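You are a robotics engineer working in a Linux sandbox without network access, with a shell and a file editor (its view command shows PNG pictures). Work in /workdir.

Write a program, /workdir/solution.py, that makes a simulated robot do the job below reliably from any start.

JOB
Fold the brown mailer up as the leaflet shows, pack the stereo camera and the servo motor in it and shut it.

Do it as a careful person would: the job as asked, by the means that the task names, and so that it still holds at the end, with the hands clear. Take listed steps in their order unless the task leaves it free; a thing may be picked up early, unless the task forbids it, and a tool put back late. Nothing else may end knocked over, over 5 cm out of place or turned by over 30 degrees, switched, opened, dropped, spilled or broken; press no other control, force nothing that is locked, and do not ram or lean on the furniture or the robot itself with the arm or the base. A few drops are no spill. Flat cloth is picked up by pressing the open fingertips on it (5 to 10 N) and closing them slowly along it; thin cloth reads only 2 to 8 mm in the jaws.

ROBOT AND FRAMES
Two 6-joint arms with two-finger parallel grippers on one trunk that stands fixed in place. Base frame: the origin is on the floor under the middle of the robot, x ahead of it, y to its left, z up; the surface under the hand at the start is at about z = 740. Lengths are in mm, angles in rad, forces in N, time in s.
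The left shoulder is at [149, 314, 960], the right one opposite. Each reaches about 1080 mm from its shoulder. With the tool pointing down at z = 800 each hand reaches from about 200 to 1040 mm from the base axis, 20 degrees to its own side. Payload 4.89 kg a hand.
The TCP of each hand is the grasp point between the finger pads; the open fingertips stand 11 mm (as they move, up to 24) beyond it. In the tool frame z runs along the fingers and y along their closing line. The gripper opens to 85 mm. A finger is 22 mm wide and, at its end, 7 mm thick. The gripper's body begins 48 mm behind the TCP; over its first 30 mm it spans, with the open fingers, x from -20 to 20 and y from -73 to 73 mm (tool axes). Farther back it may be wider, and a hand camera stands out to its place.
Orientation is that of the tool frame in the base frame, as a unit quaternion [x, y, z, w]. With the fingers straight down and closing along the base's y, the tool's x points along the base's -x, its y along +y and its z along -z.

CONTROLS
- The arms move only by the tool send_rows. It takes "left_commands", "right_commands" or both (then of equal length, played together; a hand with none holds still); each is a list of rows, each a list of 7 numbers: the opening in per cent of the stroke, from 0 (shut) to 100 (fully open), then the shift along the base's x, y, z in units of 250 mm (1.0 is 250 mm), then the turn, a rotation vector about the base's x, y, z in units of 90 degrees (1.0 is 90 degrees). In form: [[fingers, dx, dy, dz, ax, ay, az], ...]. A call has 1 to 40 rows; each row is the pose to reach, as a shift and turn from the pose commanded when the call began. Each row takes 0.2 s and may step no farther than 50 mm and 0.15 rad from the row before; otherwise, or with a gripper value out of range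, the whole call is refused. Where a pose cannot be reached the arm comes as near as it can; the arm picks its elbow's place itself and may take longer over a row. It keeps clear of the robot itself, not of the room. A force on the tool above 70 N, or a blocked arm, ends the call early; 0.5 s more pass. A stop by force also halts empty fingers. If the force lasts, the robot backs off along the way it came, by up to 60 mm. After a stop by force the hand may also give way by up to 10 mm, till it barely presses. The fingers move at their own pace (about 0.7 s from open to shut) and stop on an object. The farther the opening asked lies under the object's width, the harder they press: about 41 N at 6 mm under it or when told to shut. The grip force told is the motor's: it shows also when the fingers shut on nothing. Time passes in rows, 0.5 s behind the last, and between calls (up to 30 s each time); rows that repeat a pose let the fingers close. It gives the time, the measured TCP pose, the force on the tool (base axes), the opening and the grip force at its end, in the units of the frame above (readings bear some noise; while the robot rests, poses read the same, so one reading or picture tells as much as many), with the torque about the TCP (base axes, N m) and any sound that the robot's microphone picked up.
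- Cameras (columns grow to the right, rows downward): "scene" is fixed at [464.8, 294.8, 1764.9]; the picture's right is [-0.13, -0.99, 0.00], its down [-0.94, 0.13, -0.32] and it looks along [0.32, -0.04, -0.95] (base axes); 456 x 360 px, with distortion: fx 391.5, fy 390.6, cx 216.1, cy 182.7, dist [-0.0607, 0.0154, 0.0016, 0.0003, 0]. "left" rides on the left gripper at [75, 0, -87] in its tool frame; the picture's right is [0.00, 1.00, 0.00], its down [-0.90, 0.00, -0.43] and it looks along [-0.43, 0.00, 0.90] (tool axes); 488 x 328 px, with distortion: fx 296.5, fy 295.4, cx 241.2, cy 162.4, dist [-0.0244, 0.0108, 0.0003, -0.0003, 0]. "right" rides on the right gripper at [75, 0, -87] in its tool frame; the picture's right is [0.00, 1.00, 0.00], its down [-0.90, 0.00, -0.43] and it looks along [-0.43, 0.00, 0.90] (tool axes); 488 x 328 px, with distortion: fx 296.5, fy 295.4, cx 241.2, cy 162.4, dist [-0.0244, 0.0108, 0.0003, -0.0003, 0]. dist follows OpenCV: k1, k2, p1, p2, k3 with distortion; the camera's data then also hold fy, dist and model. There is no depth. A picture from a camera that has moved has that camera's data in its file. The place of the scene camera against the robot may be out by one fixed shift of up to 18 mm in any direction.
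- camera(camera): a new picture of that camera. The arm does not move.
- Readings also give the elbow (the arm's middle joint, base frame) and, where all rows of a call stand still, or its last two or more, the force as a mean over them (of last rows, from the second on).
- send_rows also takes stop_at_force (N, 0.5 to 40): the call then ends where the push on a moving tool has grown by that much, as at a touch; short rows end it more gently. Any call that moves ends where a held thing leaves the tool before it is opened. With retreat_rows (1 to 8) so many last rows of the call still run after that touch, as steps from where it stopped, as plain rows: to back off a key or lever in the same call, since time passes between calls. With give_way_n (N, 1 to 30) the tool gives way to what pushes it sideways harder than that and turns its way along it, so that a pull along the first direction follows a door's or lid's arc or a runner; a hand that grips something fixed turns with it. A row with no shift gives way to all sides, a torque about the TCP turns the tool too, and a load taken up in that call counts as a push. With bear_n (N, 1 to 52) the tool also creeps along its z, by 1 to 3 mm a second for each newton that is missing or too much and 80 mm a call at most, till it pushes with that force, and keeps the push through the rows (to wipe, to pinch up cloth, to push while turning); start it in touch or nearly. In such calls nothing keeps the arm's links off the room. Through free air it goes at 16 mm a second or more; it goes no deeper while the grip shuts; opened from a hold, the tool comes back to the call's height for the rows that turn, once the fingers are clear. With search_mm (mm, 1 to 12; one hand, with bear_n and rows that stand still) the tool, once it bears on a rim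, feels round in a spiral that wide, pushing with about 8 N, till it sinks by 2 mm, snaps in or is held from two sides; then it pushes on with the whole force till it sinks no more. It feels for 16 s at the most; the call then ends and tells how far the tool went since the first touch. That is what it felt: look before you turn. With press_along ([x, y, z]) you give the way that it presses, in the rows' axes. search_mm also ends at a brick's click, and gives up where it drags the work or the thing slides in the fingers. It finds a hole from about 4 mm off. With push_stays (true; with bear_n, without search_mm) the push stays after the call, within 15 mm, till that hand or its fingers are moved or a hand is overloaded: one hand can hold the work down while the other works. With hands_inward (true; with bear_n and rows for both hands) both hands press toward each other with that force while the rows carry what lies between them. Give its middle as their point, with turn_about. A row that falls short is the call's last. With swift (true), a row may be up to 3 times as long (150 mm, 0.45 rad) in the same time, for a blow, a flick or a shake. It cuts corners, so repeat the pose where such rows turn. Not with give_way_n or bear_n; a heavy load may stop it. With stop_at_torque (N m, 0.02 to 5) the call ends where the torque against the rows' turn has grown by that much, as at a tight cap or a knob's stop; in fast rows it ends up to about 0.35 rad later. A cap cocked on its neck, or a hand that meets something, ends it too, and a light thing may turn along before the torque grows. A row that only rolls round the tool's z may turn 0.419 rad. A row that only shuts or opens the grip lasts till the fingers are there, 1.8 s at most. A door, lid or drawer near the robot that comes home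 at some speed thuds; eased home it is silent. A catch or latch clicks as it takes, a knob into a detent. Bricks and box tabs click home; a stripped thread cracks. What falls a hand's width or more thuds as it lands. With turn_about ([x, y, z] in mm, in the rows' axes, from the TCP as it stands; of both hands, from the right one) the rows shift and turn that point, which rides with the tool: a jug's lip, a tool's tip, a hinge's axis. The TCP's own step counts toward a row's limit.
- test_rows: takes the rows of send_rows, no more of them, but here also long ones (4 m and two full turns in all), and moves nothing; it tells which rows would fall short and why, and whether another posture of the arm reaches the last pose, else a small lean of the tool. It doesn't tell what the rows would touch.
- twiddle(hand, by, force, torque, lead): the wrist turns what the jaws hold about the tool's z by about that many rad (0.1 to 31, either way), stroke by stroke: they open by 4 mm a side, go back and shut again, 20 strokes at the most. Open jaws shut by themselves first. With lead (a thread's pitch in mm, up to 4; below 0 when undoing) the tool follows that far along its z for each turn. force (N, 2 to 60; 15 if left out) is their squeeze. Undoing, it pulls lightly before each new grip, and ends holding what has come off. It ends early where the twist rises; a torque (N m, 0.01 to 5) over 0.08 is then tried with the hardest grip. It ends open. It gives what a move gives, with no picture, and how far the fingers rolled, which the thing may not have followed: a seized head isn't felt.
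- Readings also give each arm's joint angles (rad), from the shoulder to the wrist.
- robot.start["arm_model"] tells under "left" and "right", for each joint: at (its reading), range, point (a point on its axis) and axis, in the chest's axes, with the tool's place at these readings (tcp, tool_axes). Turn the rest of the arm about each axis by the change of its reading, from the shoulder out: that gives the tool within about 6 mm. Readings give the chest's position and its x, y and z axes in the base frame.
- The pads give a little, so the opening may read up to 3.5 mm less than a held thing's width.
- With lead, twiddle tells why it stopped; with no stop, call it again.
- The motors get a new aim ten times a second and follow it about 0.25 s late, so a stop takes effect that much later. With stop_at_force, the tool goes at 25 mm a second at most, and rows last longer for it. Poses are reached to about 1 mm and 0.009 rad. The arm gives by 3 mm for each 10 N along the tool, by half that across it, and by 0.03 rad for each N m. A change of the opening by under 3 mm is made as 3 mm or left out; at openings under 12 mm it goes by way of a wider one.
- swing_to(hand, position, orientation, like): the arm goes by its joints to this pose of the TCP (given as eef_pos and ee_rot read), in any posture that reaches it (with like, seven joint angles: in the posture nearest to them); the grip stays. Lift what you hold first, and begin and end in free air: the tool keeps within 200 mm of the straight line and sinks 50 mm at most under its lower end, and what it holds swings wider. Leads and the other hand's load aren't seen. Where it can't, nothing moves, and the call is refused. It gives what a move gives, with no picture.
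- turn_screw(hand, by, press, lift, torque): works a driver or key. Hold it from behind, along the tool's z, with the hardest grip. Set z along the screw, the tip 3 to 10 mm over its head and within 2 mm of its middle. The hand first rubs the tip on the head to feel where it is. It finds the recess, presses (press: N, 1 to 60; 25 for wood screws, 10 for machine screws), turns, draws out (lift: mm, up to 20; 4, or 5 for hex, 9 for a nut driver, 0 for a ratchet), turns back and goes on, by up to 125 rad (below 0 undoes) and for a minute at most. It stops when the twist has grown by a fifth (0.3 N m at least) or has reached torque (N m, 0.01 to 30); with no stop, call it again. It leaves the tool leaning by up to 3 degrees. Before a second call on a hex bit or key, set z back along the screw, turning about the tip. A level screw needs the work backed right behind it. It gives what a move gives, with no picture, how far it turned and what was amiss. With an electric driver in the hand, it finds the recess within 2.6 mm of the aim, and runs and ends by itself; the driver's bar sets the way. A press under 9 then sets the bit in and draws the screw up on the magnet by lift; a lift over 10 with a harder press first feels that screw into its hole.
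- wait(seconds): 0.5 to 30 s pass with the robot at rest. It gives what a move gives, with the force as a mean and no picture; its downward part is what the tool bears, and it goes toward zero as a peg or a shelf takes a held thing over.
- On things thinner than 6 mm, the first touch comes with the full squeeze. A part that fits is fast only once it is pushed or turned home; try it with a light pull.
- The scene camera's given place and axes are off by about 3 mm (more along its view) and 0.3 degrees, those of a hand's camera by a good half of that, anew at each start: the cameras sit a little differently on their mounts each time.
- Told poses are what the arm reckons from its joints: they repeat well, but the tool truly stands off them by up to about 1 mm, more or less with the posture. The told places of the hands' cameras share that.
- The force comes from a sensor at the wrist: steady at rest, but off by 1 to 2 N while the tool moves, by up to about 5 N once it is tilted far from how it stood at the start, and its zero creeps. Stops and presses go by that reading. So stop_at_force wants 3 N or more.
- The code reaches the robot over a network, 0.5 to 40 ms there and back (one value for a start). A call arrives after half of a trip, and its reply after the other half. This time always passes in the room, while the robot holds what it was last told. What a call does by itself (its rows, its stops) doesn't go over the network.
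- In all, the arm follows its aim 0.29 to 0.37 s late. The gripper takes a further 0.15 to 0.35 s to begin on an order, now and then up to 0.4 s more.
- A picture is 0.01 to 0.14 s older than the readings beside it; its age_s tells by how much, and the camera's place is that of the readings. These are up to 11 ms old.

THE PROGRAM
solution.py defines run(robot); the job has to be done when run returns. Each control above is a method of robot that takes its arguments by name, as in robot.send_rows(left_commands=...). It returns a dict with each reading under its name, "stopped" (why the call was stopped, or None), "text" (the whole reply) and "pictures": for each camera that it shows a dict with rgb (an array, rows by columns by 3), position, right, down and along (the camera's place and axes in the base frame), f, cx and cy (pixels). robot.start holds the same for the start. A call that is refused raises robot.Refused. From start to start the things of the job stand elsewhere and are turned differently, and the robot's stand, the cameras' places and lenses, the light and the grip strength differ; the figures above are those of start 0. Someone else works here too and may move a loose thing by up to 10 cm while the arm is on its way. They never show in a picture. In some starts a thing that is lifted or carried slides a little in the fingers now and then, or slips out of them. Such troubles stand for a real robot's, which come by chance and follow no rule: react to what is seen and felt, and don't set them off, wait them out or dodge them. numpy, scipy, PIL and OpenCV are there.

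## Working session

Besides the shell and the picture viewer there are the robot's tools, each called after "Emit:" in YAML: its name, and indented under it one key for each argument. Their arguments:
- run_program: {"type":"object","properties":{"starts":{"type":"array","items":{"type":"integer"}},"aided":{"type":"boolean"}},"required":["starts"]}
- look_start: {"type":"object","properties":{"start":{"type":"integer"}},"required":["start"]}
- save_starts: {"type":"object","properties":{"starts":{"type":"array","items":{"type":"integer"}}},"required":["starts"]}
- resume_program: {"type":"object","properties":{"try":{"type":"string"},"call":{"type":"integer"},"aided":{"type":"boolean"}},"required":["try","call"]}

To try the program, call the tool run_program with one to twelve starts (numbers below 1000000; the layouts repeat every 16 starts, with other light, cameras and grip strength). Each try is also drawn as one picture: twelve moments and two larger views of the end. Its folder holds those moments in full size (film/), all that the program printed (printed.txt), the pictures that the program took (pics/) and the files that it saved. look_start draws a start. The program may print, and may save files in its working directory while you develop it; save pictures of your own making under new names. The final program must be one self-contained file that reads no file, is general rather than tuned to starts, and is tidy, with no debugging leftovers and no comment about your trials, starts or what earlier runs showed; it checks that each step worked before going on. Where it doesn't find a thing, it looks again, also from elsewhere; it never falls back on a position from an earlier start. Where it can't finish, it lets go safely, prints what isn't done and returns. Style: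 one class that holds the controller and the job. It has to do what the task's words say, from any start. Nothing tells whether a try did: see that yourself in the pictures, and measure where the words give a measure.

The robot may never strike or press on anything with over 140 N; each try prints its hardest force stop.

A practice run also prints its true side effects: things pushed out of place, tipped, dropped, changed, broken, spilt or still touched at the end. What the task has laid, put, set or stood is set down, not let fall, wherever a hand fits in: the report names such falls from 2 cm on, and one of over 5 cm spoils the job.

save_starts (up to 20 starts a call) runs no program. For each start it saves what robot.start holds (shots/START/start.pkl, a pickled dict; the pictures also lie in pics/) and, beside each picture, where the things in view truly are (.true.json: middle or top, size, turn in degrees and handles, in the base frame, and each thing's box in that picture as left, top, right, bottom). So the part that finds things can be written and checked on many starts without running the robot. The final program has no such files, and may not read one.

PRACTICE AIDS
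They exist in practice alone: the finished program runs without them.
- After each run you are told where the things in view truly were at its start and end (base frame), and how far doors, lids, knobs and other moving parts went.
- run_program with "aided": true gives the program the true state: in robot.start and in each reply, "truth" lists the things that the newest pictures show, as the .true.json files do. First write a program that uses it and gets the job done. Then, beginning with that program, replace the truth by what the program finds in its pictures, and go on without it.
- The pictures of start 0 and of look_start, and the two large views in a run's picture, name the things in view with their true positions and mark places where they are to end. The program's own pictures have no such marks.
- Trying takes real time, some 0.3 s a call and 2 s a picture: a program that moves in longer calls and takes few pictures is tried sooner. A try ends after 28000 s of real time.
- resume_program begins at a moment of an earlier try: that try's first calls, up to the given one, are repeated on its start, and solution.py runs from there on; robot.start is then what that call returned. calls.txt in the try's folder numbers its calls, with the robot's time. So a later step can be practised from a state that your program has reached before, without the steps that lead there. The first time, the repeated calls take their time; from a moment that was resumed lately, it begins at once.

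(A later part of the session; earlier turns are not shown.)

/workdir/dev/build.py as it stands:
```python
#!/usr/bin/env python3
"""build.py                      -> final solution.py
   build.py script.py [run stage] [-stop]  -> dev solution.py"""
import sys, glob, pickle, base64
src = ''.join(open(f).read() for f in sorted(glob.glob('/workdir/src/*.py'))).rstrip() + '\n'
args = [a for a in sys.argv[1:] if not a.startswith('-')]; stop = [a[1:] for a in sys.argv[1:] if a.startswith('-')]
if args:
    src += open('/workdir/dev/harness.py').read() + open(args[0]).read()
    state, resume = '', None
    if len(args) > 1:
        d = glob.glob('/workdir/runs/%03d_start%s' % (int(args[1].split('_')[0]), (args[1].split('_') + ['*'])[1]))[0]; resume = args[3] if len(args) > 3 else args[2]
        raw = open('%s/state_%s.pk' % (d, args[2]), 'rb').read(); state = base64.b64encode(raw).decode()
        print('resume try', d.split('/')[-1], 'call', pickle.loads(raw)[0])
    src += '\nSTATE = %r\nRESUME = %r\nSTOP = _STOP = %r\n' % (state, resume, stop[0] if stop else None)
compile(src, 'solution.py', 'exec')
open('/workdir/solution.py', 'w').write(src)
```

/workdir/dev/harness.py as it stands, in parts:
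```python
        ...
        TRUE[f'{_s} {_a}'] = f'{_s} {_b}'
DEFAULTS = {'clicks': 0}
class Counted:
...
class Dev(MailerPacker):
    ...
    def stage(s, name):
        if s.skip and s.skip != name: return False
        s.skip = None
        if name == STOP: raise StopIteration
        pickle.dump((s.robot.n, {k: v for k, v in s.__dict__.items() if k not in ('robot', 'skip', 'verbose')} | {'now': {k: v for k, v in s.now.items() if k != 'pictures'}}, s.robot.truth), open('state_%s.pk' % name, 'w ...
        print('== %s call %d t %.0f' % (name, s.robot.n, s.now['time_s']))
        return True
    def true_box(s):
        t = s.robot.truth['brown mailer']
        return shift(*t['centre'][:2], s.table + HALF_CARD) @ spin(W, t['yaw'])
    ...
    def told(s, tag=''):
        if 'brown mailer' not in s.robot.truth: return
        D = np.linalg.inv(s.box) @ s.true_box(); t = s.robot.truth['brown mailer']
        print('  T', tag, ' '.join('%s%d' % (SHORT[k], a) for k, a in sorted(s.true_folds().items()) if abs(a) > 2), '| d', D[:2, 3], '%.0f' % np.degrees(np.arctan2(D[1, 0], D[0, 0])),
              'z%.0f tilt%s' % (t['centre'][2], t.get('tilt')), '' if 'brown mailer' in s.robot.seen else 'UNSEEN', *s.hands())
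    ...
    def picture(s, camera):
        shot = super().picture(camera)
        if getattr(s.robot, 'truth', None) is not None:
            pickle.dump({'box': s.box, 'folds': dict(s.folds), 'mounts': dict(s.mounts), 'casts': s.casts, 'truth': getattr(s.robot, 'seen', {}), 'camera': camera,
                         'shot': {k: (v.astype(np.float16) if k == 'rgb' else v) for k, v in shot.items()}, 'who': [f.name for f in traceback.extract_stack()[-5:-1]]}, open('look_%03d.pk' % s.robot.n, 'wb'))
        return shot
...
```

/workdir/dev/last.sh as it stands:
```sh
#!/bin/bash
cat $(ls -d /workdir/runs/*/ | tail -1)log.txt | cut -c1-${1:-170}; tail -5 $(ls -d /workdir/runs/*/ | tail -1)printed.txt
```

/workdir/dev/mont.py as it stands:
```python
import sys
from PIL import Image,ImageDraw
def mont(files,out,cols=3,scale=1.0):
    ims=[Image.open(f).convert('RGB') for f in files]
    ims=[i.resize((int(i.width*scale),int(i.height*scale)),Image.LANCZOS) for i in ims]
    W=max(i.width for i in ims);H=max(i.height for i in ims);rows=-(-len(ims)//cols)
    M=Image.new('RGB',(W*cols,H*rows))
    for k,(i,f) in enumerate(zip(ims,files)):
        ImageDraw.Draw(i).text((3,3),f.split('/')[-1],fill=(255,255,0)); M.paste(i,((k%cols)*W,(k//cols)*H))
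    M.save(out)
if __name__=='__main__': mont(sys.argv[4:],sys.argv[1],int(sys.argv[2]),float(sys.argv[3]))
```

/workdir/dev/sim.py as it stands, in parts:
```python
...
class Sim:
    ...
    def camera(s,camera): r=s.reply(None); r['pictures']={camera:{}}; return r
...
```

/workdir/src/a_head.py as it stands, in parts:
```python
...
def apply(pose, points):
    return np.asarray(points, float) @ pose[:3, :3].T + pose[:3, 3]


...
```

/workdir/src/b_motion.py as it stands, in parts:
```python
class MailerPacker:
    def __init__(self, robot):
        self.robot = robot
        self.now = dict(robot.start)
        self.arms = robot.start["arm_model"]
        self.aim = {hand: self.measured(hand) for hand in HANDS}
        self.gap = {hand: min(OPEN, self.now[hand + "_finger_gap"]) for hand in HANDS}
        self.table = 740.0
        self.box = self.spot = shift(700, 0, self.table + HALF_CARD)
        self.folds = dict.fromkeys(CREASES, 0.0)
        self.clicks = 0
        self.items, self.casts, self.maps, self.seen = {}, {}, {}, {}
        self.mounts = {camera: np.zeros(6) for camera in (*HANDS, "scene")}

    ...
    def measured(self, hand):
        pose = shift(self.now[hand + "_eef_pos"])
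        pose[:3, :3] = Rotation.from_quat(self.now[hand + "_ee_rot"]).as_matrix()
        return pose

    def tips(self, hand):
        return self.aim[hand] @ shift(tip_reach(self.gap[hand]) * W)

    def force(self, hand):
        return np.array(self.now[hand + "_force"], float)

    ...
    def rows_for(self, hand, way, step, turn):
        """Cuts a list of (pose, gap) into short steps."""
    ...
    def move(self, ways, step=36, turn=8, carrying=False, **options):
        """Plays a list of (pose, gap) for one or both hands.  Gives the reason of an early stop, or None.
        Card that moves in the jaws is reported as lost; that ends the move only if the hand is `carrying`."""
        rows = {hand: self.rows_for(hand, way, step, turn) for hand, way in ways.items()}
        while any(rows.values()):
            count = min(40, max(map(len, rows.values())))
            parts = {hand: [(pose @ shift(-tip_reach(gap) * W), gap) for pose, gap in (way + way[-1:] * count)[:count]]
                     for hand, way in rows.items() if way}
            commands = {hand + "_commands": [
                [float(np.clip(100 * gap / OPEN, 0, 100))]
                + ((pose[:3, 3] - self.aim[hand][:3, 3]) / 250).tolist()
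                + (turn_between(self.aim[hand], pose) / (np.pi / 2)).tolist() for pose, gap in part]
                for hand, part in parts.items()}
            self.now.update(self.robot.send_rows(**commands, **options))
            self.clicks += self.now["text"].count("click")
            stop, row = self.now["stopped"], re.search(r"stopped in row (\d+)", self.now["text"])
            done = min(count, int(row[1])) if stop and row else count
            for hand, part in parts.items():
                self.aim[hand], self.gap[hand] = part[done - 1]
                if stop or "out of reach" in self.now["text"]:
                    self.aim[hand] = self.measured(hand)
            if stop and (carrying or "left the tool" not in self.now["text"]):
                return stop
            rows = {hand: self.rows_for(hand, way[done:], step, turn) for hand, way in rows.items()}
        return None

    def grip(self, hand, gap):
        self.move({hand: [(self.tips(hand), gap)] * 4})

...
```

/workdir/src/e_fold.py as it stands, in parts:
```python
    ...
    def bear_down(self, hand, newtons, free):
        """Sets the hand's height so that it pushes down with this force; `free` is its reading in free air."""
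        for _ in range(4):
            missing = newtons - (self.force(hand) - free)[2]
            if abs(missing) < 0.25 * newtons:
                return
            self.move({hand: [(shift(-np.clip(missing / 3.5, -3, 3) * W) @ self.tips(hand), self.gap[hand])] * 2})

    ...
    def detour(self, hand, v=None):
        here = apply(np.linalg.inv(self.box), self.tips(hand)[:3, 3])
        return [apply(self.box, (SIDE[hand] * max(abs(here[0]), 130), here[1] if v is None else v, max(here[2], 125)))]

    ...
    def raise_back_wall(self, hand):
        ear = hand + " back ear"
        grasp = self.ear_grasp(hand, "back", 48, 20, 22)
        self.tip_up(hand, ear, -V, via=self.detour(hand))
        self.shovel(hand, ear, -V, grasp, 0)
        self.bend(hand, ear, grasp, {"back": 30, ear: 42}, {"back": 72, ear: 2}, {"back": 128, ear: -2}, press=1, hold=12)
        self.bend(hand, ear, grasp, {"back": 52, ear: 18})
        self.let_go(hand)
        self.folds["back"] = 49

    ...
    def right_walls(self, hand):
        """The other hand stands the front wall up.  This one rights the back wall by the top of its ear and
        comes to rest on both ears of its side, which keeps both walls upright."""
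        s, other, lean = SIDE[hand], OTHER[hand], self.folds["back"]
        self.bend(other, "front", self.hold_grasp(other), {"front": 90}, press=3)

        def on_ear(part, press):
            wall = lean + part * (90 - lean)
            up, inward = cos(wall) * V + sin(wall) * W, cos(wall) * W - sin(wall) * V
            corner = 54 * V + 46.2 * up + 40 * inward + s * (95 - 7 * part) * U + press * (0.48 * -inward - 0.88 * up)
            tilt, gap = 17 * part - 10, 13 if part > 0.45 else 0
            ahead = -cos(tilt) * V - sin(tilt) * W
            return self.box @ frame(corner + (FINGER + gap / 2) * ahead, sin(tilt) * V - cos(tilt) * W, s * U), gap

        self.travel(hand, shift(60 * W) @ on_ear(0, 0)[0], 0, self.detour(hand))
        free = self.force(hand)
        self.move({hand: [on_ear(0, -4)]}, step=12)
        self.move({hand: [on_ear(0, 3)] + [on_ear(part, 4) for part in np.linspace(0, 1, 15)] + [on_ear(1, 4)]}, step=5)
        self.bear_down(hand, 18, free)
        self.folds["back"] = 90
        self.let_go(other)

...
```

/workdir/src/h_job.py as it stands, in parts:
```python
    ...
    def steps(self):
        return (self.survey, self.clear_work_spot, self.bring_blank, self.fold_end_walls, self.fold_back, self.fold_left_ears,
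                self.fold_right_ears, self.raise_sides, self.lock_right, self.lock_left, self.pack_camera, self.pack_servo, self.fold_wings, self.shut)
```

View /workdir/pics/m.png

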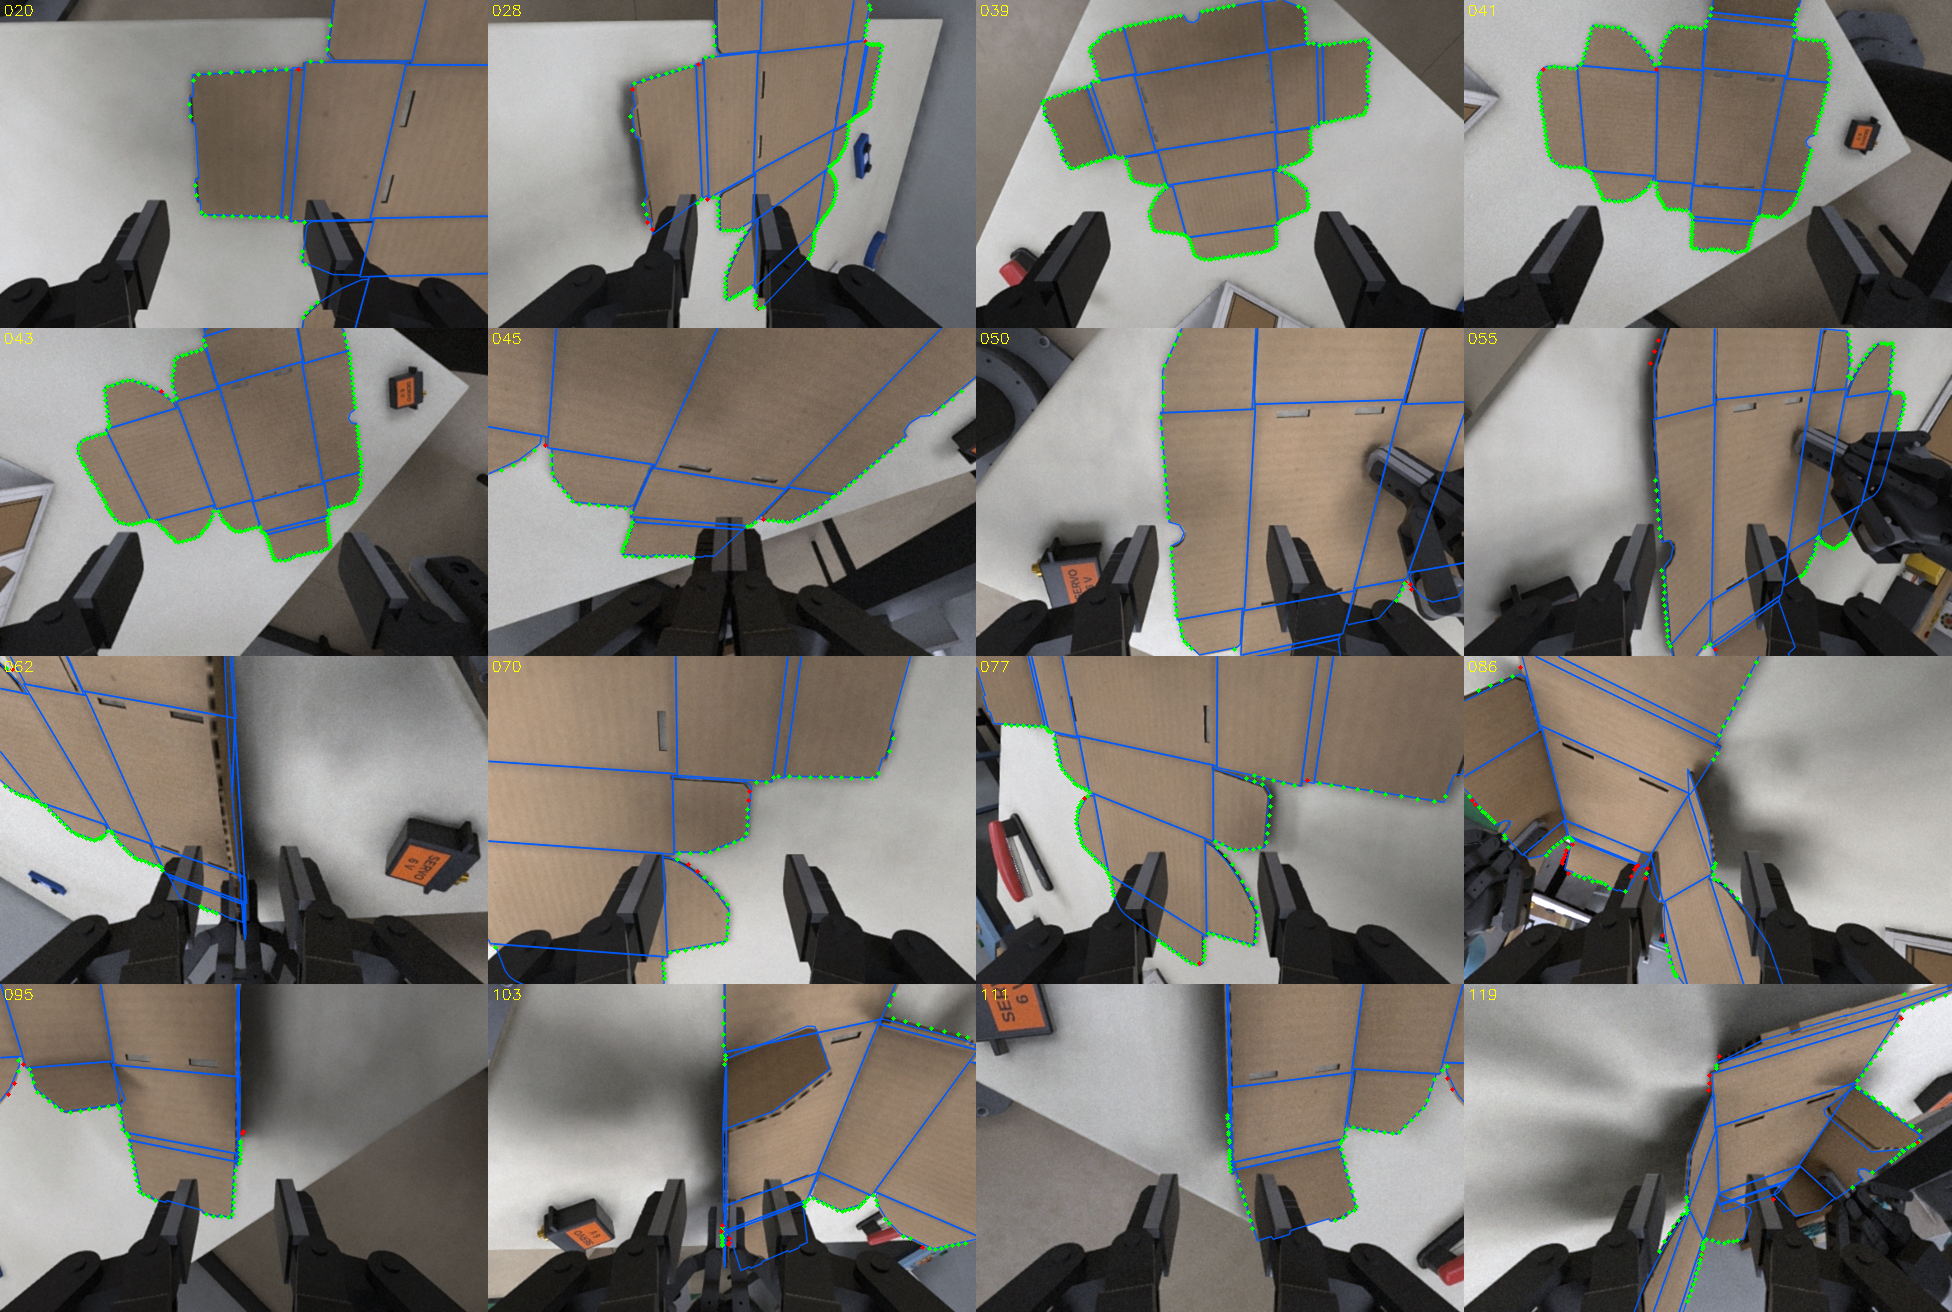

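```bash
cd /workdir; python3 dev/mont.py pics/n.png 2 1.3 runs/042_start0/pics/202_left.png runs/042_start0/pics/210_right.png runs/042_start0/film/10_384s.png runs/042_start0/film/11_455s.png; cat dev/s5.py | head -60
```

```text
def look(b,tag,cam='scene'):
    b.tell(tag,cam); b.box=b.true_box()
def film(b,cam):
    old=b.move
    def move(ways,*a,**k):
        r=old(ways,*a,**k)
        b.robot.camera(camera=cam); f=b.true_folds(); print('     ',b.robot.n,[f.get(n) for n in ('lid','tuck','left wing','right wing')],(np.linalg.inv(b.box)@b.true_box())[:2,3])
        return r
    b.move=move
def script(b):
    b.verbose=True
    if b.stage('lpress'):
        look(b,''); b.folds.update(front=90,back=90); b.press_side('left')
    if b.stage('rwing'):
        film(b,'right'); b.fold_wing('right'); del b.move
    b.verbose=False
    if b.stage('rpress'):
        look(b,''); b.press_side('right'); b.back_off('left',70)
    if b.stage('lwing'):
        look(b,''); b.fold_wing('left')
    b.verbose=True
    if b.stage('tuck'):
        look(b,''); film(b,'left'); b.fold_tuck_flap('left'); del b.move
    if b.stage('shut'):
        look(b,''); film(b,'left'); b.shut_lid('left'); del b.move
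    if b.stage('press'):
        film(b,'left'); b.press_lid('left'); del b.move
        b.back_off('right',80); b.robot.wait(seconds=10); b.tell('end','left'); b.tell('end')
```

View /workdir/pics/n.png

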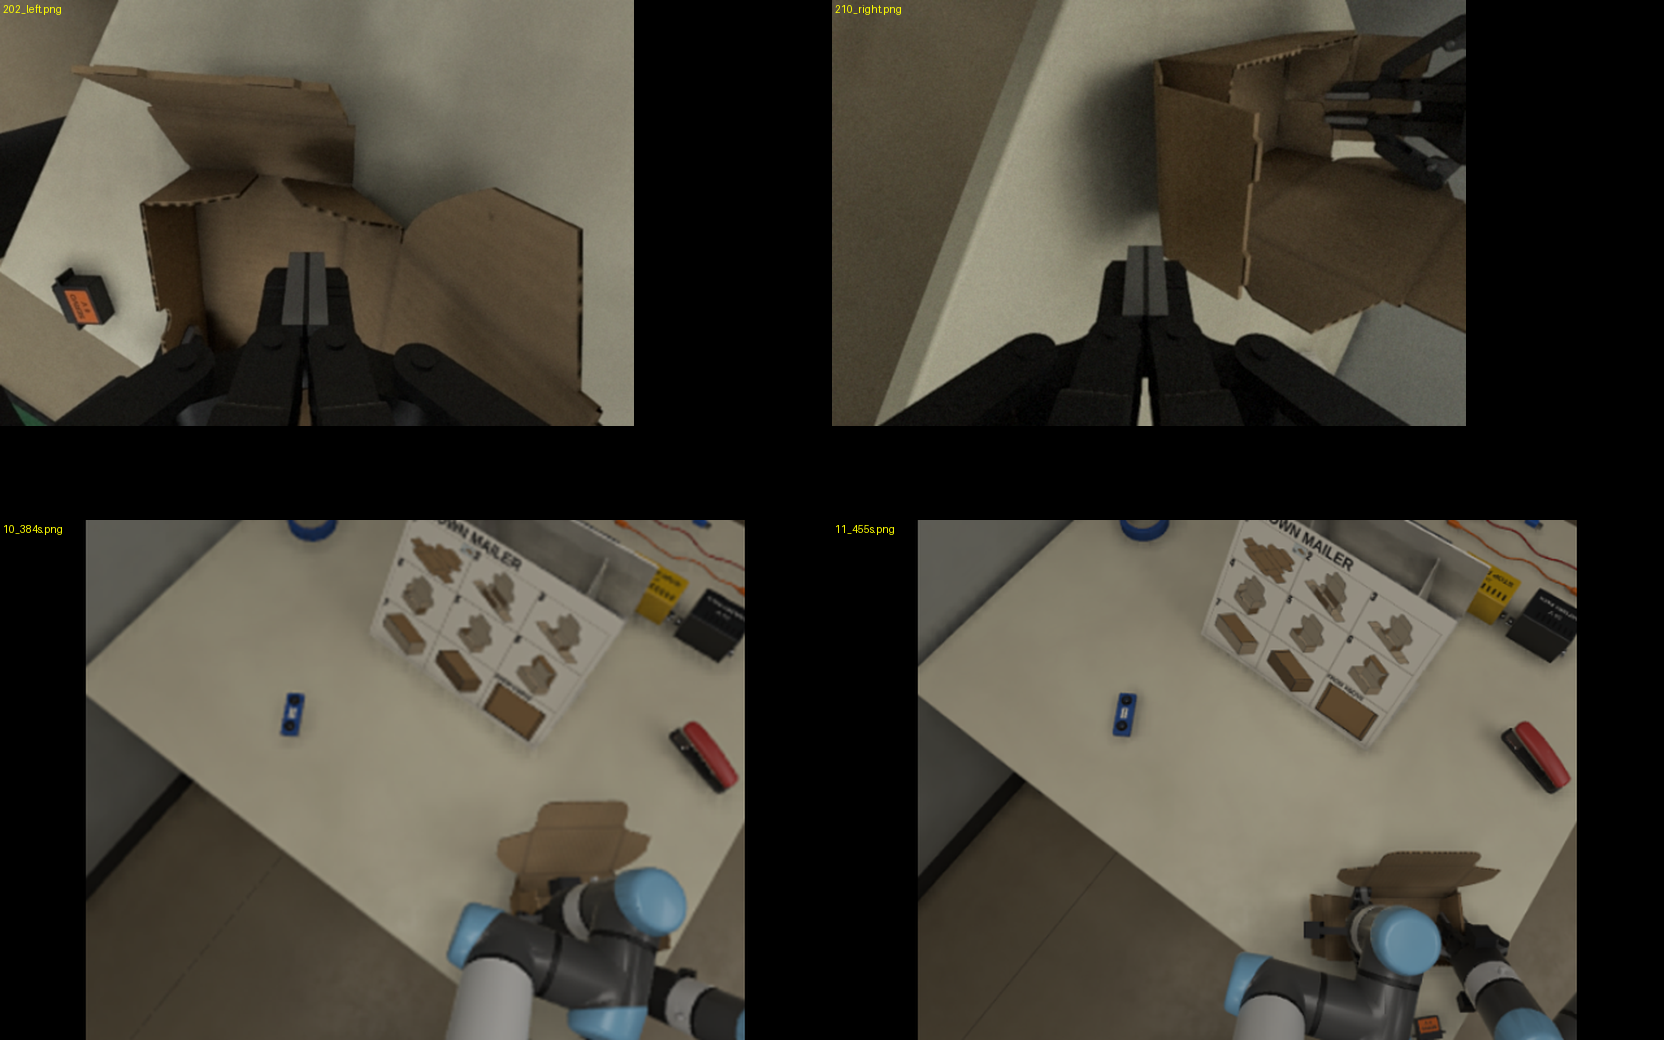

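```bash
cd /workdir; cat > dev/s7.py <<'EOF'
FILM = {'lock_right': 'scene'}
VERBOSE = ('pack_camera', 'pack_servo')
def script(b):
    plain, plain_move = b.travel, b.move
    def travel(hand, *a, **k):
        plain(hand, *a, **k)
        if traceback.extract_stack()[-2].name not in ('fly', 'tip_up'):
            b.picture(hand); b.told(traceback.extract_stack()[-2].name)
            if 'brown mailer' in b.robot.seen and b.aid: b.box = b.true_box()
    def move(ways, *a, **k):
        r = plain_move(ways, *a, **k)
        b.robot.camera(camera=b.filming); b.told('%d %s' % (b.robot.n, ' '.join(str(apply(np.linalg.inv(b.box), b.tips(h)[:3, 3])) + ' g%.1f' % b.now[h + '_finger_gap'] for h in ways)))
        return r
    b.aid = True
    for step in b.steps():
        if b.stage(step.__name__):
            b.verbose = step.__name__ in VERBOSE
            b.travel = travel
            b.filming = FILM.get(step.__name__)
            if b.filming: b.move = move
            try: step()
            finally:
                del b.travel
                b.__dict__.pop('move', None)
EOF
sed -i "s/'lock_right': 'scene'/'lock_right': 'right'/" dev/s7.py; dev/build.py dev/s7.py 42_0 lock_right -lock_left; grep -n "" runs/037_start11/log.txt | tail -40 | cut -c1-170
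```

```text
resume try 042_start0 call 161
18:   m171 [87.5 24.  17.8] R[-2. -1.  1.] g21.3/0 L[ 1. -1. 13.] g12.9/0
19:      [90.0, 60.6, 114.2] [1. 1.]
20:   [173] heard: click, click
21:   m173 [95.5 24.  -3.3] R[-8. -2. 33.] g22.1/2 L[ 4. -1. 12.] g12.9/0
22:      [89.6, 91.2, 89.2] [1. 1.]
23:   m175 [87.5 24.  17.8] R[-1.  0.  0.] g21.3/0 L[ 1. -1. 12.] g12.9/0
24:      [89.5, 90.3, 89.0] [1. 1.]
25:   m177 [85.  24.  12.8] R[ 3. -0.  4.] g9.5/26 L[ 1. -1. 12.] g12.9/0
26:      [90.0, 90.3, 90.3] [1. 1.]
27:== lroll call 178 t 403
28:   m179 [-88.2  -4.7 117.9] L[ 0. -0. -1.] g12.9/0 R[0. 1. 4.] g9.5/26
29:  T  b91 f88 lbe83 lfe75 rfe89 ri90 ro89 rt90 | d [0. 1.] 0 z742 tilt0  R[0. 1. 4.] g9.5/26
30:   m181 [-210.     0.   105.5] L[ 1. -3. -2.] g0.0/21 R[0. 0. 5.] g9.5/26
31:      [20.0, 1.3, 32.7] [0. 0.]
32:   m183 [-65.9   0.   83.1] L[0. 0. 1.] g19.9/0 R[-0. -0.  6.] g9.5/26
33:      [84.3, 10.0, 63.7] [0. 0.]
34:   m185 [-74.5  24.   21.8] L[ 4. -3. 11.] g33.3/1 R[ 0. -0.  5.] g9.5/26
35:      [90.0, 9.3, 138.5] [0. 0.]
36:== llock call 186 t 419
37:   m187 [-81.   24.   18.8] L[-1. -4.  8.] g16.5/13 R[0. 2. 6.] g9.5/26
38:      [90.5, 40.7, 128.8] [0. 0.]
39:   m189 [-92.5  24.    0.7] L[ 7. -0. 30.] g21.3/0 R[-4. -0.  5.] g9.5/26
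40:      [89.9, 69.4, 109.4] [-1.  0.]
41:   m191 [-87.5  24.   17.8] L[ 4. -1. -0.] g21.6/1 R[-2. -1.  5.] g9.5/26
42:      [89.9, 58.7, 114.9] [-1.  0.]
43:   [193] heard: click, click
44:   m193 [-94.   24.   -1.3] L[ 7. -1. 30.] g21.3/0 R[-4.  1.  5.] g9.5/26
45:      [89.6, 91.9, 88.6] [-1. -1.]
46:   m195 [-87.5  24.   17.8] L[ 3. -0. -0.] g21.3/0 R[-1.  0.  4.] g9.5/26
47:      [89.5, 90.7, 88.6] [-1. -1.]
48:   m197 [-85.   24.   12.8] L[2. 0. 7.] g9.5/26 R[ 1. -0.  5.] g9.5/26
49:      [89.9, 90.7, 89.8] [-0. -1.]
50:== clear call 198 t 438
51:   m199 [-85.   24.   12.8] L[ 3. -0. -0.] g24.4/0 R[-0.  1.  6.] g9.5/26
52:   m200 [-85.  -31.4  83.7] L[ 3.  0. -1.] g24.4/0 R[0. 0. 4.] g9.5/26
53:   m201 [85.  23.  12.8] R[-0.  1.  0.] g24.4/0 L[ 3. -0. -0.] g24.4/0
54:   m202 [ 85.  -32.4  83.7] R[-1.  0.  0.] g24.4/0 L[ 3. -0. -0.] g24.4/0
55:   m203 [-205.     8.6  143.7] [205.    7.6 143.7] L[ 3. -1. -0.] g24.4/0 R[-0.  1.  0.] g24.4/0
56:  T clear lfe89 li89 lo89 lt89 rfe89 ri90 ro89 rt88 | d [-0. -1.] 0 z741 tilt0  L[ 3. -1. -0.] g24.4/0
57:== end call 204 t 447
```

Emit:
resume_program:
  try: "042_start0"
  call: 161
  aided: true

```text
start 0: the program ran to its end; ended at 453 s after 36 calls; force stops 0; side effects: parts mailer left front ear is still touched; parts mailer left back ear is still touched; parts mailer right inner is still touched; picture: runs/043_start0/film.png
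truly, at the start (base frame, mm): brown mailer middle [744.0, 389.0, 741.0], turned -136.0 degrees; stereo camera middle [983.0, 435.0, 750.0], turned 166.0 degrees; brown mailer inside top [747.0, 386.0, 743.0], turned -136.0 degrees; servo motor middle [622.0, 127.0, 749.0], turned 145.0 degrees; brown mailer right front ear middle [609.0, 373.0, 741.0], turned to -0.0 degrees (shut 90.0, open 0.0); brown mailer front wall middle [687.0, 449.0, 741.0], turned to -0.0 degrees (shut 90.0, open 0.0)
truly, at the end (base frame, mm): brown mailer middle [507.0, -8.0, 742.0], turned -97.0 degrees; stereo camera middle [983.0, 435.0, 750.0], turned 166.0 degrees; servo motor middle [335.0, -15.0, 749.0], turned 89.0 degrees; brown mailer right inner wall middle [497.0, -84.0, 776.0], turned to 109.2 degrees (shut 90.0, open 0.0); brown mailer right outer wall middle [495.0, -96.0, 771.0], turned to 89.4 degrees (shut 90.0, open 0.0); brown mailer right wall top middle [496.0, -93.0, 803.0], turned to 59.2 degrees (shut 90.0, open 0.0); brown mailer right front ear middle [466.0, -89.0, 770.0], turned to 89.5 degrees (shut 90.0, open 0.0); brown mailer right back ear middle [527.0, -97.0, 771.0], turned to 89.4 degrees (shut 90.0, open 0.0); brown mailer left front ear middle [488.0, 82.0, 770.0], turned to 85.1 degrees (shut 90.0, open 0.0); brown mailer left back ear middle [549.0, 75.0, 771.0], turned to 81.8 degrees (shut 90.0, open 0.0); brown mailer left wall top middle [524.0, 129.0, 779.0], turned to 0.2 degrees (shut 90.0, open 0.0); brown mailer left outer wall middle [521.0, 103.0, 759.0], turned to 37.0 degrees (shut 90.0, open 0.0); brown mailer left inner wall middle [526.0, 144.0, 807.0], turned to 27.5 degrees (shut 90.0, open 0.0); brown mailer left lid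 wing middle [578.0, 82.0, 853.0], turned to -0.4 degrees (shut 90.0, open 0.0); brown mailer right lid wing middle [553.0, -113.0, 854.0], turned to -1.4 degrees (shut 90.0, open 0.0); brown mailer front wall middle [453.0, -1.0, 771.0], turned to 90.2 degrees (shut 90.0, open 0.0)
truly, parts that move: brown mailer right front ear turns from 90 (shut) to 0 (open) degrees: -0 at the start, -9.2 to 144.4 on the way, 89.5 at the end; brown mailer front wall turns from 90 (shut) to 0 (open) degrees: -0 at the start, -0 to 126.5 on the way, 90.2 at the end; brown mailer right inner wall turns from 90 (shut) to 0 (open) degrees: 0 at the start, 0 to 135.3 on the way, 109.2 at the end; brown mailer right wall top turns from 90 (shut) to 0 (open) degrees: 0 at the start, -2.9 to 70.7 on the way, 59.2 at the end; brown mailer right outer wall turns from 90 (shut) to 0 (open) degrees: -0 at the start, -0.1 to 96.6 on the way, 89.4 at the end; brown mailer right back ear turns from 90 (shut) to 0 (open) degrees: 0 at the start, 0 to 144.1 on the way, 89.4 at the end; brown mailer right lid wing turns from 90 (shut) to 0 (open) degrees: 0 at the start, -3.3 to 0.3 on the way, -1.4 at the end; brown mailer back wall turns from 90 (shut) to 0 (open) degrees: -0 at the start, -0.7 to 127.5 on the way, 89.6 at the end
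```

```bash
cd /workdir; dev/last.sh 200
```

```text
== lock_right call 161 t 389
  T 163 [ 42. -54.  24.] g3.2 b57 f89 lbe75 lfe84 li27 lo41 rbe79 rfe85 ri38 ro47 | d [ 1.5 -4.9] -3 z742 tilt0  L[-2. -1. -1.] g20.0/0 R[0. 0. 3.] g3.2/35
  T 165 [-95.   47.7 122.2] g0.0 b58 f89 lbe75 li27 rbe79 rfe85 ri38 ro47 | d [ 1.6 -5.9] -3 z742 tilt0  R[-2.  0.  2.] g2.7/36
  T right_walls b58 f89 lbe75 li27 rbe79 rfe85 ri38 ro47 | d [ 1.6 -5.9] -3 z741 tilt0  R[-2.  0.  2.] g2.7/36
  T 168 [-95.   48.6  66.2] g0.0 f89 lbe75 lfe84 li27 lo41 rfe85 ri38 ro47 | d [0. 0.] -0 z742 tilt0  R[-1.  1.  1.] g2.7/36
  T 170 [-88.    3.   41.1] g12.7 b92 f89 lbe87 lfe84 li27 lo40 rbe88 rfe85 ro46 | d [1.  0.2] -0 z742 tilt0  L[-1. -1.  8.] g12.7/0 R[ 1. -2.  4.] g2.7/36
  T 172 [-88.    3.   38.2] g12.7 b92 f89 lbe87 lfe84 li27 lo40 rbe88 rfe85 ro46 | d [1.  0.2] -0 z741 tilt0  L[-3. -3. 15.] g12.7/0
  T 174 [ 42.8 -46.   24. ] g25.9 b92 f89 lbe87 lfe84 li27 lo40 rbe88 rfe85 ro46 | d [1.  0.2] -0 z741 tilt0  L[-2. -3. 15.] g12.7/0
  T 176 [ 76.6 -44.2  96.5] g25.9 b92 f89 lbe87 lfe84 li27 lo40 rfe85 ri38 | d [1.  0.2] -0 z741 tilt0  L[-3. -2. 15.] g12.7/0
  T 178 [210.    0.  105.5] g0.0 b92 f89 lbe87 lfe84 li27 lo40 l-6 ri38 | d [1.  0.2] -0 z741 tilt0  L[-2. -2. 15.] g12.7/0 R[-1.  0. -1.] g0.0/33
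  T roll_side b92 f89 lbe87 lfe84 li27 lo40 l-6 ri38 | d [1.  0.2] -0 z741 tilt0  L[-2. -2. 15.] g12.7/0 R[-1.  0. -1.] g0.0/33
  T 181 [65.9 -0.  83.1] g20.0 lbe87 lfe84 li27 lo40 l-6 rfe89 ri69 ro85 rt7 rw-3 | d [ 0. -0.] -0 z741 tilt0  L[-1. -1. 15.] g12.7/0
   [182] stopped in row 19 (right hand): the held thing left the tool; the commanded pose is now the measured one
  T 183 [67.4 14.2 25. ] g33.2 lbe96 lfe91 li27 lo40 rbe90 rfe90 ri135 ro90 rt13 | d [-7.4  1.9] -1 z741 tilt0  L[-1.  1.  3.] g12.7/0 R[2. 1. 1.] g33.2/1
  T 185 [81.  24.  18.8] g12.7 lbe86 lfe86 li27 lo40 rbe90 rfe90 ri123 ro90 rt51 | d [-3.1  6.6] 2 z741 tilt0  L[-1.  1.  4.] g12.7/0 R[-0. -1.  2.] g12.7/2
  T 187 [93.  24.  -5.3] g21.3 b89 lbe84 lfe84 li27 lo37 rbe89 rfe89 ri105 ro89 rt70 | d [5.1 5.9] 1 z741 tilt0  L[-0.  2.  3.] g13.2/0 R[ 2.  0. 41.] g21.3/2
  T 189 [87.5 24.  17.8] g20.8 lbe84 lfe84 li27 lo37 rbe89 rfe89 ri111 ro89 rt57 | d [6.1 6. ] 1 z742 tilt0  L[-1.  1.  4.] g12.7/0 R[-0.  2. -1.] g20.8/0
  T 191 [94.  24.  -9.3] g20.8 f89 lbe83 lfe85 li27 lo37 rbe89 rfe89 ri107 ro90 rt70 | d [5.1 5.9] 2 z741 tilt0  L[-2.  2.  3.] g12.7/0 R[ 3.  1. 51.] g20.8/0
  T 193 [87.5 24.  17.8] g21.3 lbe83 lfe85 li27 lo37 rbe89 rfe89 ri110 ro89 rt58 | d [5.1 5.9] 2 z742 tilt0  L[-1.  1.  4.] g12.7/0 R[-1.  1. -1.] g21.3/1
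  T 195 [ 95.5  24.  -12.3] g20.8 f90 lbe81 lfe85 li27 lo37 rbe90 rfe90 ri109 ro90 rt68 | d [6.1 6. ] 2 z741 tilt0  L[-1.  2.  3.] g12.7/0 R[ 5.  2. 57.] g20.8/0
  T 197 [87.5 24.  17.8] g21.3 lbe81 lfe85 li27 lo37 rbe89 rfe89 ri109 ro89 rt59 | d [6. 7.] 2 z742 tilt0  L[-1.  1.  3.] g12.7/0
Traceback (most recent call last):
  File "solution.py", line 1303, in run
    script(b)
    ~~~~~~^^^
  File "solution.py", line 1329, in script
    try: step()
         ~~~~^^
  File "solution.py", line 1169, in lock_right
    self.seat_tabs("right")
    ~~~~~~~~~~~~~~^^^^^^^^^
  File "solution.py", line 924, in seat_tabs
    raise RuntimeError(f"the tabs of the {hand} side wall aren't in their slots")
RuntimeError: the tabs of the right side wall aren't in their slots
```

```bash
cd /workdir; grep -c "left the tool" runs/*/log.txt | grep -v ":0" | tr '\n' ' '; python3 - <<'EOF'
import re
p='src/b_motion.py'; s=open(p).read()
old=s[s.index("            stop, row = self.now"):s.index("    def grip(")]
new='''            stop, row = self.now["stopped"], re.search(r"stopped in row (\\d+)", self.now["text"])
            done = min(count, int(row[1])) if stop and row else count
            for hand, part in parts.items():
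                self.aim[hand], self.gap[hand] = part[done - 1]
            if stop:
                rows = {hand: rows[hand][min(done, len(rows[hand])) - 1:] if rows.get(hand) else [(self.tips(hand), self.gap[hand])]
                        for hand in HANDS if hand in rows or hand not in self.pushing}
            else:
                rows = {hand: way[done:] for hand, way in rows.items()}
            for hand in HANDS:
                if stop or hand in parts and (hand in self.pushing or "out of reach" in self.now["text"]):
                    self.aim[hand] = self.measured(hand)
            self.pushing -= set(parts)
            if stop and (carrying or "left the tool" not in self.now["text"]):
                return stop
            rows = {hand: self.rows_for(hand, way, step, turn) for hand, way in rows.items()}
        return None

    def push_down(self, hand, newtons):
        """The hand keeps pushing down with this force until it is moved again."""
        self.move({hand: [(self.tips(hand), self.gap[hand])] * 8}, bear_n=newtons, press_along=[0, 0, -1], push_stays=True)
        self.pushing.add(hand)

'''
s=s.replace(old,new).replace("        self.clicks = 0\n","        self.clicks, self.pushing = 0, set()\n")
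open(p,'w').write(s)
p='src/e_fold.py'; s=open(p).read()
s=s.replace("""        self.bear_down(hand, 18, free)
        self.folds["back"] = 90""","""        self.push_down(hand, 24)
        self.folds["back"] = 90""").replace("""self.detour(hand))
        free = self.force(hand)
        self.move({hand: [on_ear(0, -4)]}""","""self.detour(hand))
        self.move({hand: [on_ear(0, -4)]}""")
open(p,'w').write(s)
p='dev/harness.py'; s=open(p).read()
s=s.replace("DEFAULTS = {'clicks': 0}","DEFAULTS = {'clicks': 0, 'pushing': set()}")
open(p,'w').write(s)
p='dev/s7.py'; s=open(p).read()
s=s.replace("""' g%.1f' % b.now[h + '_finger_gap'] for h in ways)))""","""' g%.1f' % b.now[h + '_finger_gap'] for h in ways) + ' dev' + ''.join(str(b.box[:3, :3].T @ (b.measured(h) - b.aim[h])[:3, 3]) for h in HANDS)))""").replace("FILM = {'lock_right': 'right'}","FILM = {'lock_right': 'right', 'lock_left': 'left'}")
open(p,'w').write(s)
EOF
dev/build.py dev/s7.py 42_0 lock_right
```

```text
runs/013_start4/log.txt:1 runs/014_start11/log.txt:1 runs/016_start11/log.txt:1 runs/017_start11/log.txt:1 runs/018_start11/log.txt:1 runs/019_start11/log.txt:1 runs/020_start11/log.txt:2 runs/021_start11/log.txt:1 runs/031_start11/log.txt:2 runs/032_start11/log.txt:1 runs/041_start0/log.txt:1 runs/042_start0/log.txt:5 runs/043_start0/log.txt:1 resume try 042_start0 call 161
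```

Emit:
resume_program:
  try: "042_start0"
  call: 161
  aided: true

```text
start 0: the program ran to its end; ended at 445 s after 36 calls; force stops 5, the hardest at 101 N; side effects: parts mailer left front ear is still touched; parts mailer right inner is still touched; picture: runs/044_start0/film.png
truly, at the start (base frame, mm): brown mailer middle [744.0, 389.0, 741.0], turned -136.0 degrees; stereo camera middle [983.0, 435.0, 750.0], turned 166.0 degrees; brown mailer inside top [747.0, 386.0, 743.0], turned -136.0 degrees; servo motor middle [622.0, 127.0, 749.0], turned 145.0 degrees; brown mailer right front ear middle [609.0, 373.0, 741.0], turned to -0.0 degrees (shut 90.0, open 0.0); brown mailer front wall middle [687.0, 449.0, 741.0], turned to -0.0 degrees (shut 90.0, open 0.0)
truly, at the end (base frame, mm): brown mailer middle [510.0, 0.0, 741.0], turned -100.0 degrees; stereo camera middle [983.0, 435.0, 750.0], turned 166.0 degrees; servo motor middle [335.0, -15.0, 749.0], turned 89.0 degrees; brown mailer right inner wall middle [492.0, -109.0, 793.0], turned to 94.4 degrees (shut 90.0, open 0.0); brown mailer right back ear middle [526.0, -91.0, 770.0], turned to 84.9 degrees (shut 90.0, open 0.0); brown mailer right outer wall middle [492.0, -111.0, 760.0], turned to 37.8 degrees (shut 90.0, open 0.0); brown mailer right front ear middle [466.0, -81.0, 770.0], turned to 85.0 degrees (shut 90.0, open 0.0); brown mailer right wall top middle [488.0, -135.0, 781.0], turned to 30.6 degrees (shut 90.0, open 0.0); brown mailer left front ear middle [495.0, 91.0, 770.0], turned to 84.7 degrees (shut 90.0, open 0.0); brown mailer left back ear middle [555.0, 81.0, 770.0], turned to 84.4 degrees (shut 90.0, open 0.0); brown mailer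 left outer wall middle [529.0, 110.0, 759.0], turned to 35.7 degrees (shut 90.0, open 0.0); brown mailer left wall top middle [533.0, 137.0, 778.0], turned to 0.2 degrees (shut 90.0, open 0.0); brown mailer left inner wall middle [536.0, 152.0, 806.0], turned to 27.5 degrees (shut 90.0, open 0.0); brown mailer left lid wing middle [581.0, 88.0, 853.0], turned to -1.3 degrees (shut 90.0, open 0.0); brown mailer right lid wing middle [548.0, -107.0, 853.0], turned to -1.3 degrees (shut 90.0, open 0.0); brown mailer back wall middle [564.0, -9.0, 771.0], turned to 89.8 degrees (shut 90.0, open 0.0)
truly, parts that move: brown mailer right front ear turns from 90 (shut) to 0 (open) degrees: -0 at the start, -0 to 89.1 on the way, 85 at the end; brown mailer front wall turns from 90 (shut) to 0 (open) degrees: -0 at the start, -0 to 90 on the way, 90 at the end; brown mailer left inner wall turns from 90 (shut) to 0 (open) degrees: 27.5 at the start, 27.5 to 27.5 on the way, 27.5 at the end; brown mailer right outer wall turns from 90 (shut) to 0 (open) degrees: 49.3 at the start, 37.8 to 85.1 on the way, 37.8 at the end; brown mailer right wall top turns from 90 (shut) to 0 (open) degrees: 0.5 at the start, 0.5 to 34.2 on the way, 30.6 at the end; brown mailer left wall top turns from 90 (shut) to 0 (open) degrees: 0.2 at the start, 0.2 to 0.2 on the way, 0.2 at the end; brown mailer right inner wall turns from 90 (shut) to 0 (open) degrees: 38 at the start, 38 to 102.3 on the way, 94.4 at the end; brown mailer right back ear turns from 90 (shut) to 0 (open) degrees: 79.2 at the start, 79.2 to 88.6 on the way, 84.9 at the end
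```

```bash
cd /workdir; dev/last.sh 210 | sed 's/  */ /g; s/ z74[12] tilt0//'
```

```text
== lock_right call 161 t 389
 T 163 [ 42. -54. 24.] g3.2 dev[ 0.3 0.5 -0.6][-8.8 -8.1 0.4] b57 f89 lbe75 lfe84 li27 lo41 rbe79 rfe85 ri38 ro47 | d [ 1.5 -4.9] -3 L[-2. -1. -1.] g20.0/0 R[0. 0. 3.] g3.2/35
 T 165 [-95. 47.7 122.2] g0.0 dev[ 0.1 0.8 -0.5][-8.5 -8.7 0.2] b58 f89 lbe75 li27 rbe79 rfe85 ri38 ro47 | d [ 1.6 -5.9] -3 R[-2. 0. 2.] g2.7/36
 T right_walls b58 f89 lbe75 li27 rbe79 rfe85 ri38 ro47 | d [ 1.6 -5.9] -3 R[-2. 0. 2.] g2.7/36
 T 168 [-95. 48.6 66.2] g0.0 dev[ 0.4 0.3 -0.1][-8. -9.1 0.2] f89 lbe75 lfe84 li27 lo41 rfe85 ri38 ro47 | d [0. 0.] -0 R[-1. 1. 1.] g2.7/36
 T 170 [-88. 3. 41.1] g12.7 dev[0.2 0.8 3.3][-7.9 -9.2 0.1] b92 f89 lbe87 lfe84 li27 lo40 rbe87 rfe85 ro46 | d [1. 0.2] -0 L[ 0. -0. 9.] g12.7/0 R[-1. 1. 1.] g2.7/36
 T 172 [-88. 3. 41.1] g13.2 dev[0.6 2. 2.4][-7.9 -9.1 0.1] b92 f89 lbe87 lfe85 li27 lo40 rbe88 rfe85 ro46 | d [1. 0.2] -0 L[-3. -2. 25.] g13.2/0 R[1. 1. 2.] g2.7/36
 T 174 [ 42.8 -46. 24. ] g25.9 dev[0.7 2.2 2.3][-7.9 -9.1 -0.4] b92 f89 lbe88 lfe85 li27 lo40 rbe88 rfe85 ro46 | d [1. 0.2] -0 L[-3. -1. 24.] g13.2/1
 T 176 [ 76.6 -44.2 96.5] g25.9 dev[0.6 2.3 2.3][-8.2 -8.1 -1.1] b92 f89 lbe88 lfe85 li27 lo40 rfe86 ri38 | d [1. 0.2] -0 L[-1. -1. 24.] g13.2/1
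 T 178 [210. 0. 105.5] g0.0 dev[0.5 2.4 2.2][-8.3 -8. -0.5] b92 f90 lbe88 lfe85 li27 lo40 l-6 ri38 | d [1. 0.2] -0 L[-1. -1. 24.] g13.2/0
 T roll_side b92 f90 lbe88 lfe85 li27 lo40 l-6 ri38 | d [1. 0.2] -0 L[-1. -1. 24.] g13.2/0
 T 181 [65.9 -0. 83.1] g20.0 dev[0.6 2.4 2.1][-8.2 -8.5 -0.8] lbe88 lfe85 li27 lo40 l-6 rfe89 ri69 ro85 rt7 rw-3 | d [ 0. -0.] -0 L[-0. -1. 24.] g13.2/0 R[1. 2. 0.] g20.0/1
 [182] stops so far: 1, the hardest at 80 N | stopped in row 16 (right hand): the force on the tool passed its limit at 80 N (the readings are from after the stop); the commanded pose is now the measured one
 T 183 [71. 6.9 64.2] g37.5 dev[0. 0. 0.][0. 0. 0.] lbe88 lfe87 li27 lo39 rbe88 rfe87 ri102 ro67 rt16 | d [-3.7 4.5] 2 L[-1. -1. 4.] g12.7/0 R[3. 4. 5.] g37.5/0
 [184] stops so far: 2, the hardest at 101 N | stopped in row 3 (right hand): the force on the tool passed its limit at 101 N (the readings are from after the stop); the commanded pose is now the measured one
 T 185 [69.8 13.4 65. ] g25.9 dev[0. 0. 0.][0. 0. 0.] lbe92 lfe90 li27 lo39 rbe87 rfe86 ri87 ro56 rt32 | d [-8.5 8.8] 4 L[-1. -0. 4.] g12.7/0 R[-2. -3. 8.] g25.9/8
 [186] stops so far: 3, the hardest at 101 N | stopped in row 16 (right hand): the force on the tool passed its limit at 75 N (the readings are from after the stop); the commanded pose is now the measured one
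 T 187 [70.3 14.7 67.9] g0.0 dev[0. 0. 0.][0. 0. 0.] lbe90 lfe87 li27 lo39 rbe85 rfe85 ri99 ro44 rt23 | d [-7.6 9.9] 5 L[-2. -1. 3.] g12.7/0 R[ 1. -0. 4.] g0.0/32
 [188] stops so far: 3, the hardest at 101 N
 T 189 [87.5 24. 17.8] g34.8 dev[ 0.6 -0. 1.1][-1.9 3. 16.7] lbe84 lfe84 li27 lo35 rbe85 rfe85 ri97 ro42 rt26 | d [-2.7 10.7] -1 L[-1. 2. 4.] g13.2/0 R[-4. 8. 43.] g34.8/18
 [190] stops so far: 4, the hardest at 101 N | stopped in row 22 (right hand): the force on the tool passed its limit at 75 N (the readings are from after the stop); the commanded pose is now the measured one
 T 191 [89.1 27.6 32.1] g35.1 dev[0. 0. 0.][0. 0. 0.] lbe84 lfe84 li27 lo35 rbe85 rfe85 ri95 ro39 rt28 | d [-2.6 9.7] -1 L[-1. 2. 2.] g13.2/0 R[-1. -1. 7.] g35.1/16
 [192] stops so far: 4, the hardest at 101 N
 T 193 [87.5 24. 17.8] g35.1 dev[ 0.2 -0.4 0.1][ 0.1 3.8 14.1] lbe84 lfe84 li27 lo35 rbe84 rfe85 ri90 ro38 rt34 | d [-2.6 9.7] -1 L[-2. 1. 2.] g13.2/0 R[ 1. 10. 36.] g35.1/17
 [194] stops so far: 5, the hardest at 101 N | stopped in row 23 (right hand): the force on the tool passed its limit at 75 N (the readings are from after the stop); the commanded pose is now the measured one
 T 195 [91. 26.8 32. ] g35.1 dev[0. 0. 0.][0. 0. 0.] lbe84 lfe84 li27 lo35 rbe84 rfe84 ri94 ro37 rt30 | d [-1.4 8.9] -1 L[-1. 2. 1.] g12.7/0 R[ 1. -0. 4.] g35.1/16
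 [196] stops so far: 5, the hardest at 101 N
 T 197 [87.5 24. 17.8] g35.1 dev[0.1 0. 0.3][ 1. 3. 13.6] lbe84 lfe84 li27 lo35 rbe84 rfe85 ri94 ro37 rt30 | d [-2.4 8.7] -1 L[-2. 2. 1.] g12.7/0 R[ 6. 7. 37.] g35.1/16
Traceback (most recent call last):
 File "solution.py", line 1314, in run
 script(b)
 ~~~~~~^^^
 File "solution.py", line 1340, in script
 try: step()
 ~~~~^^
 File "solution.py", line 1180, in lock_right
 self.seat_tabs("right")
 ~~~~~~~~~~~~~~^^^^^^^^^
 File "solution.py", line 935, in seat_tabs
 raise RuntimeError(f"the tabs of the {hand} side wall aren't in their slots")
RuntimeError: the tabs of the right side wall aren't in their slots
```

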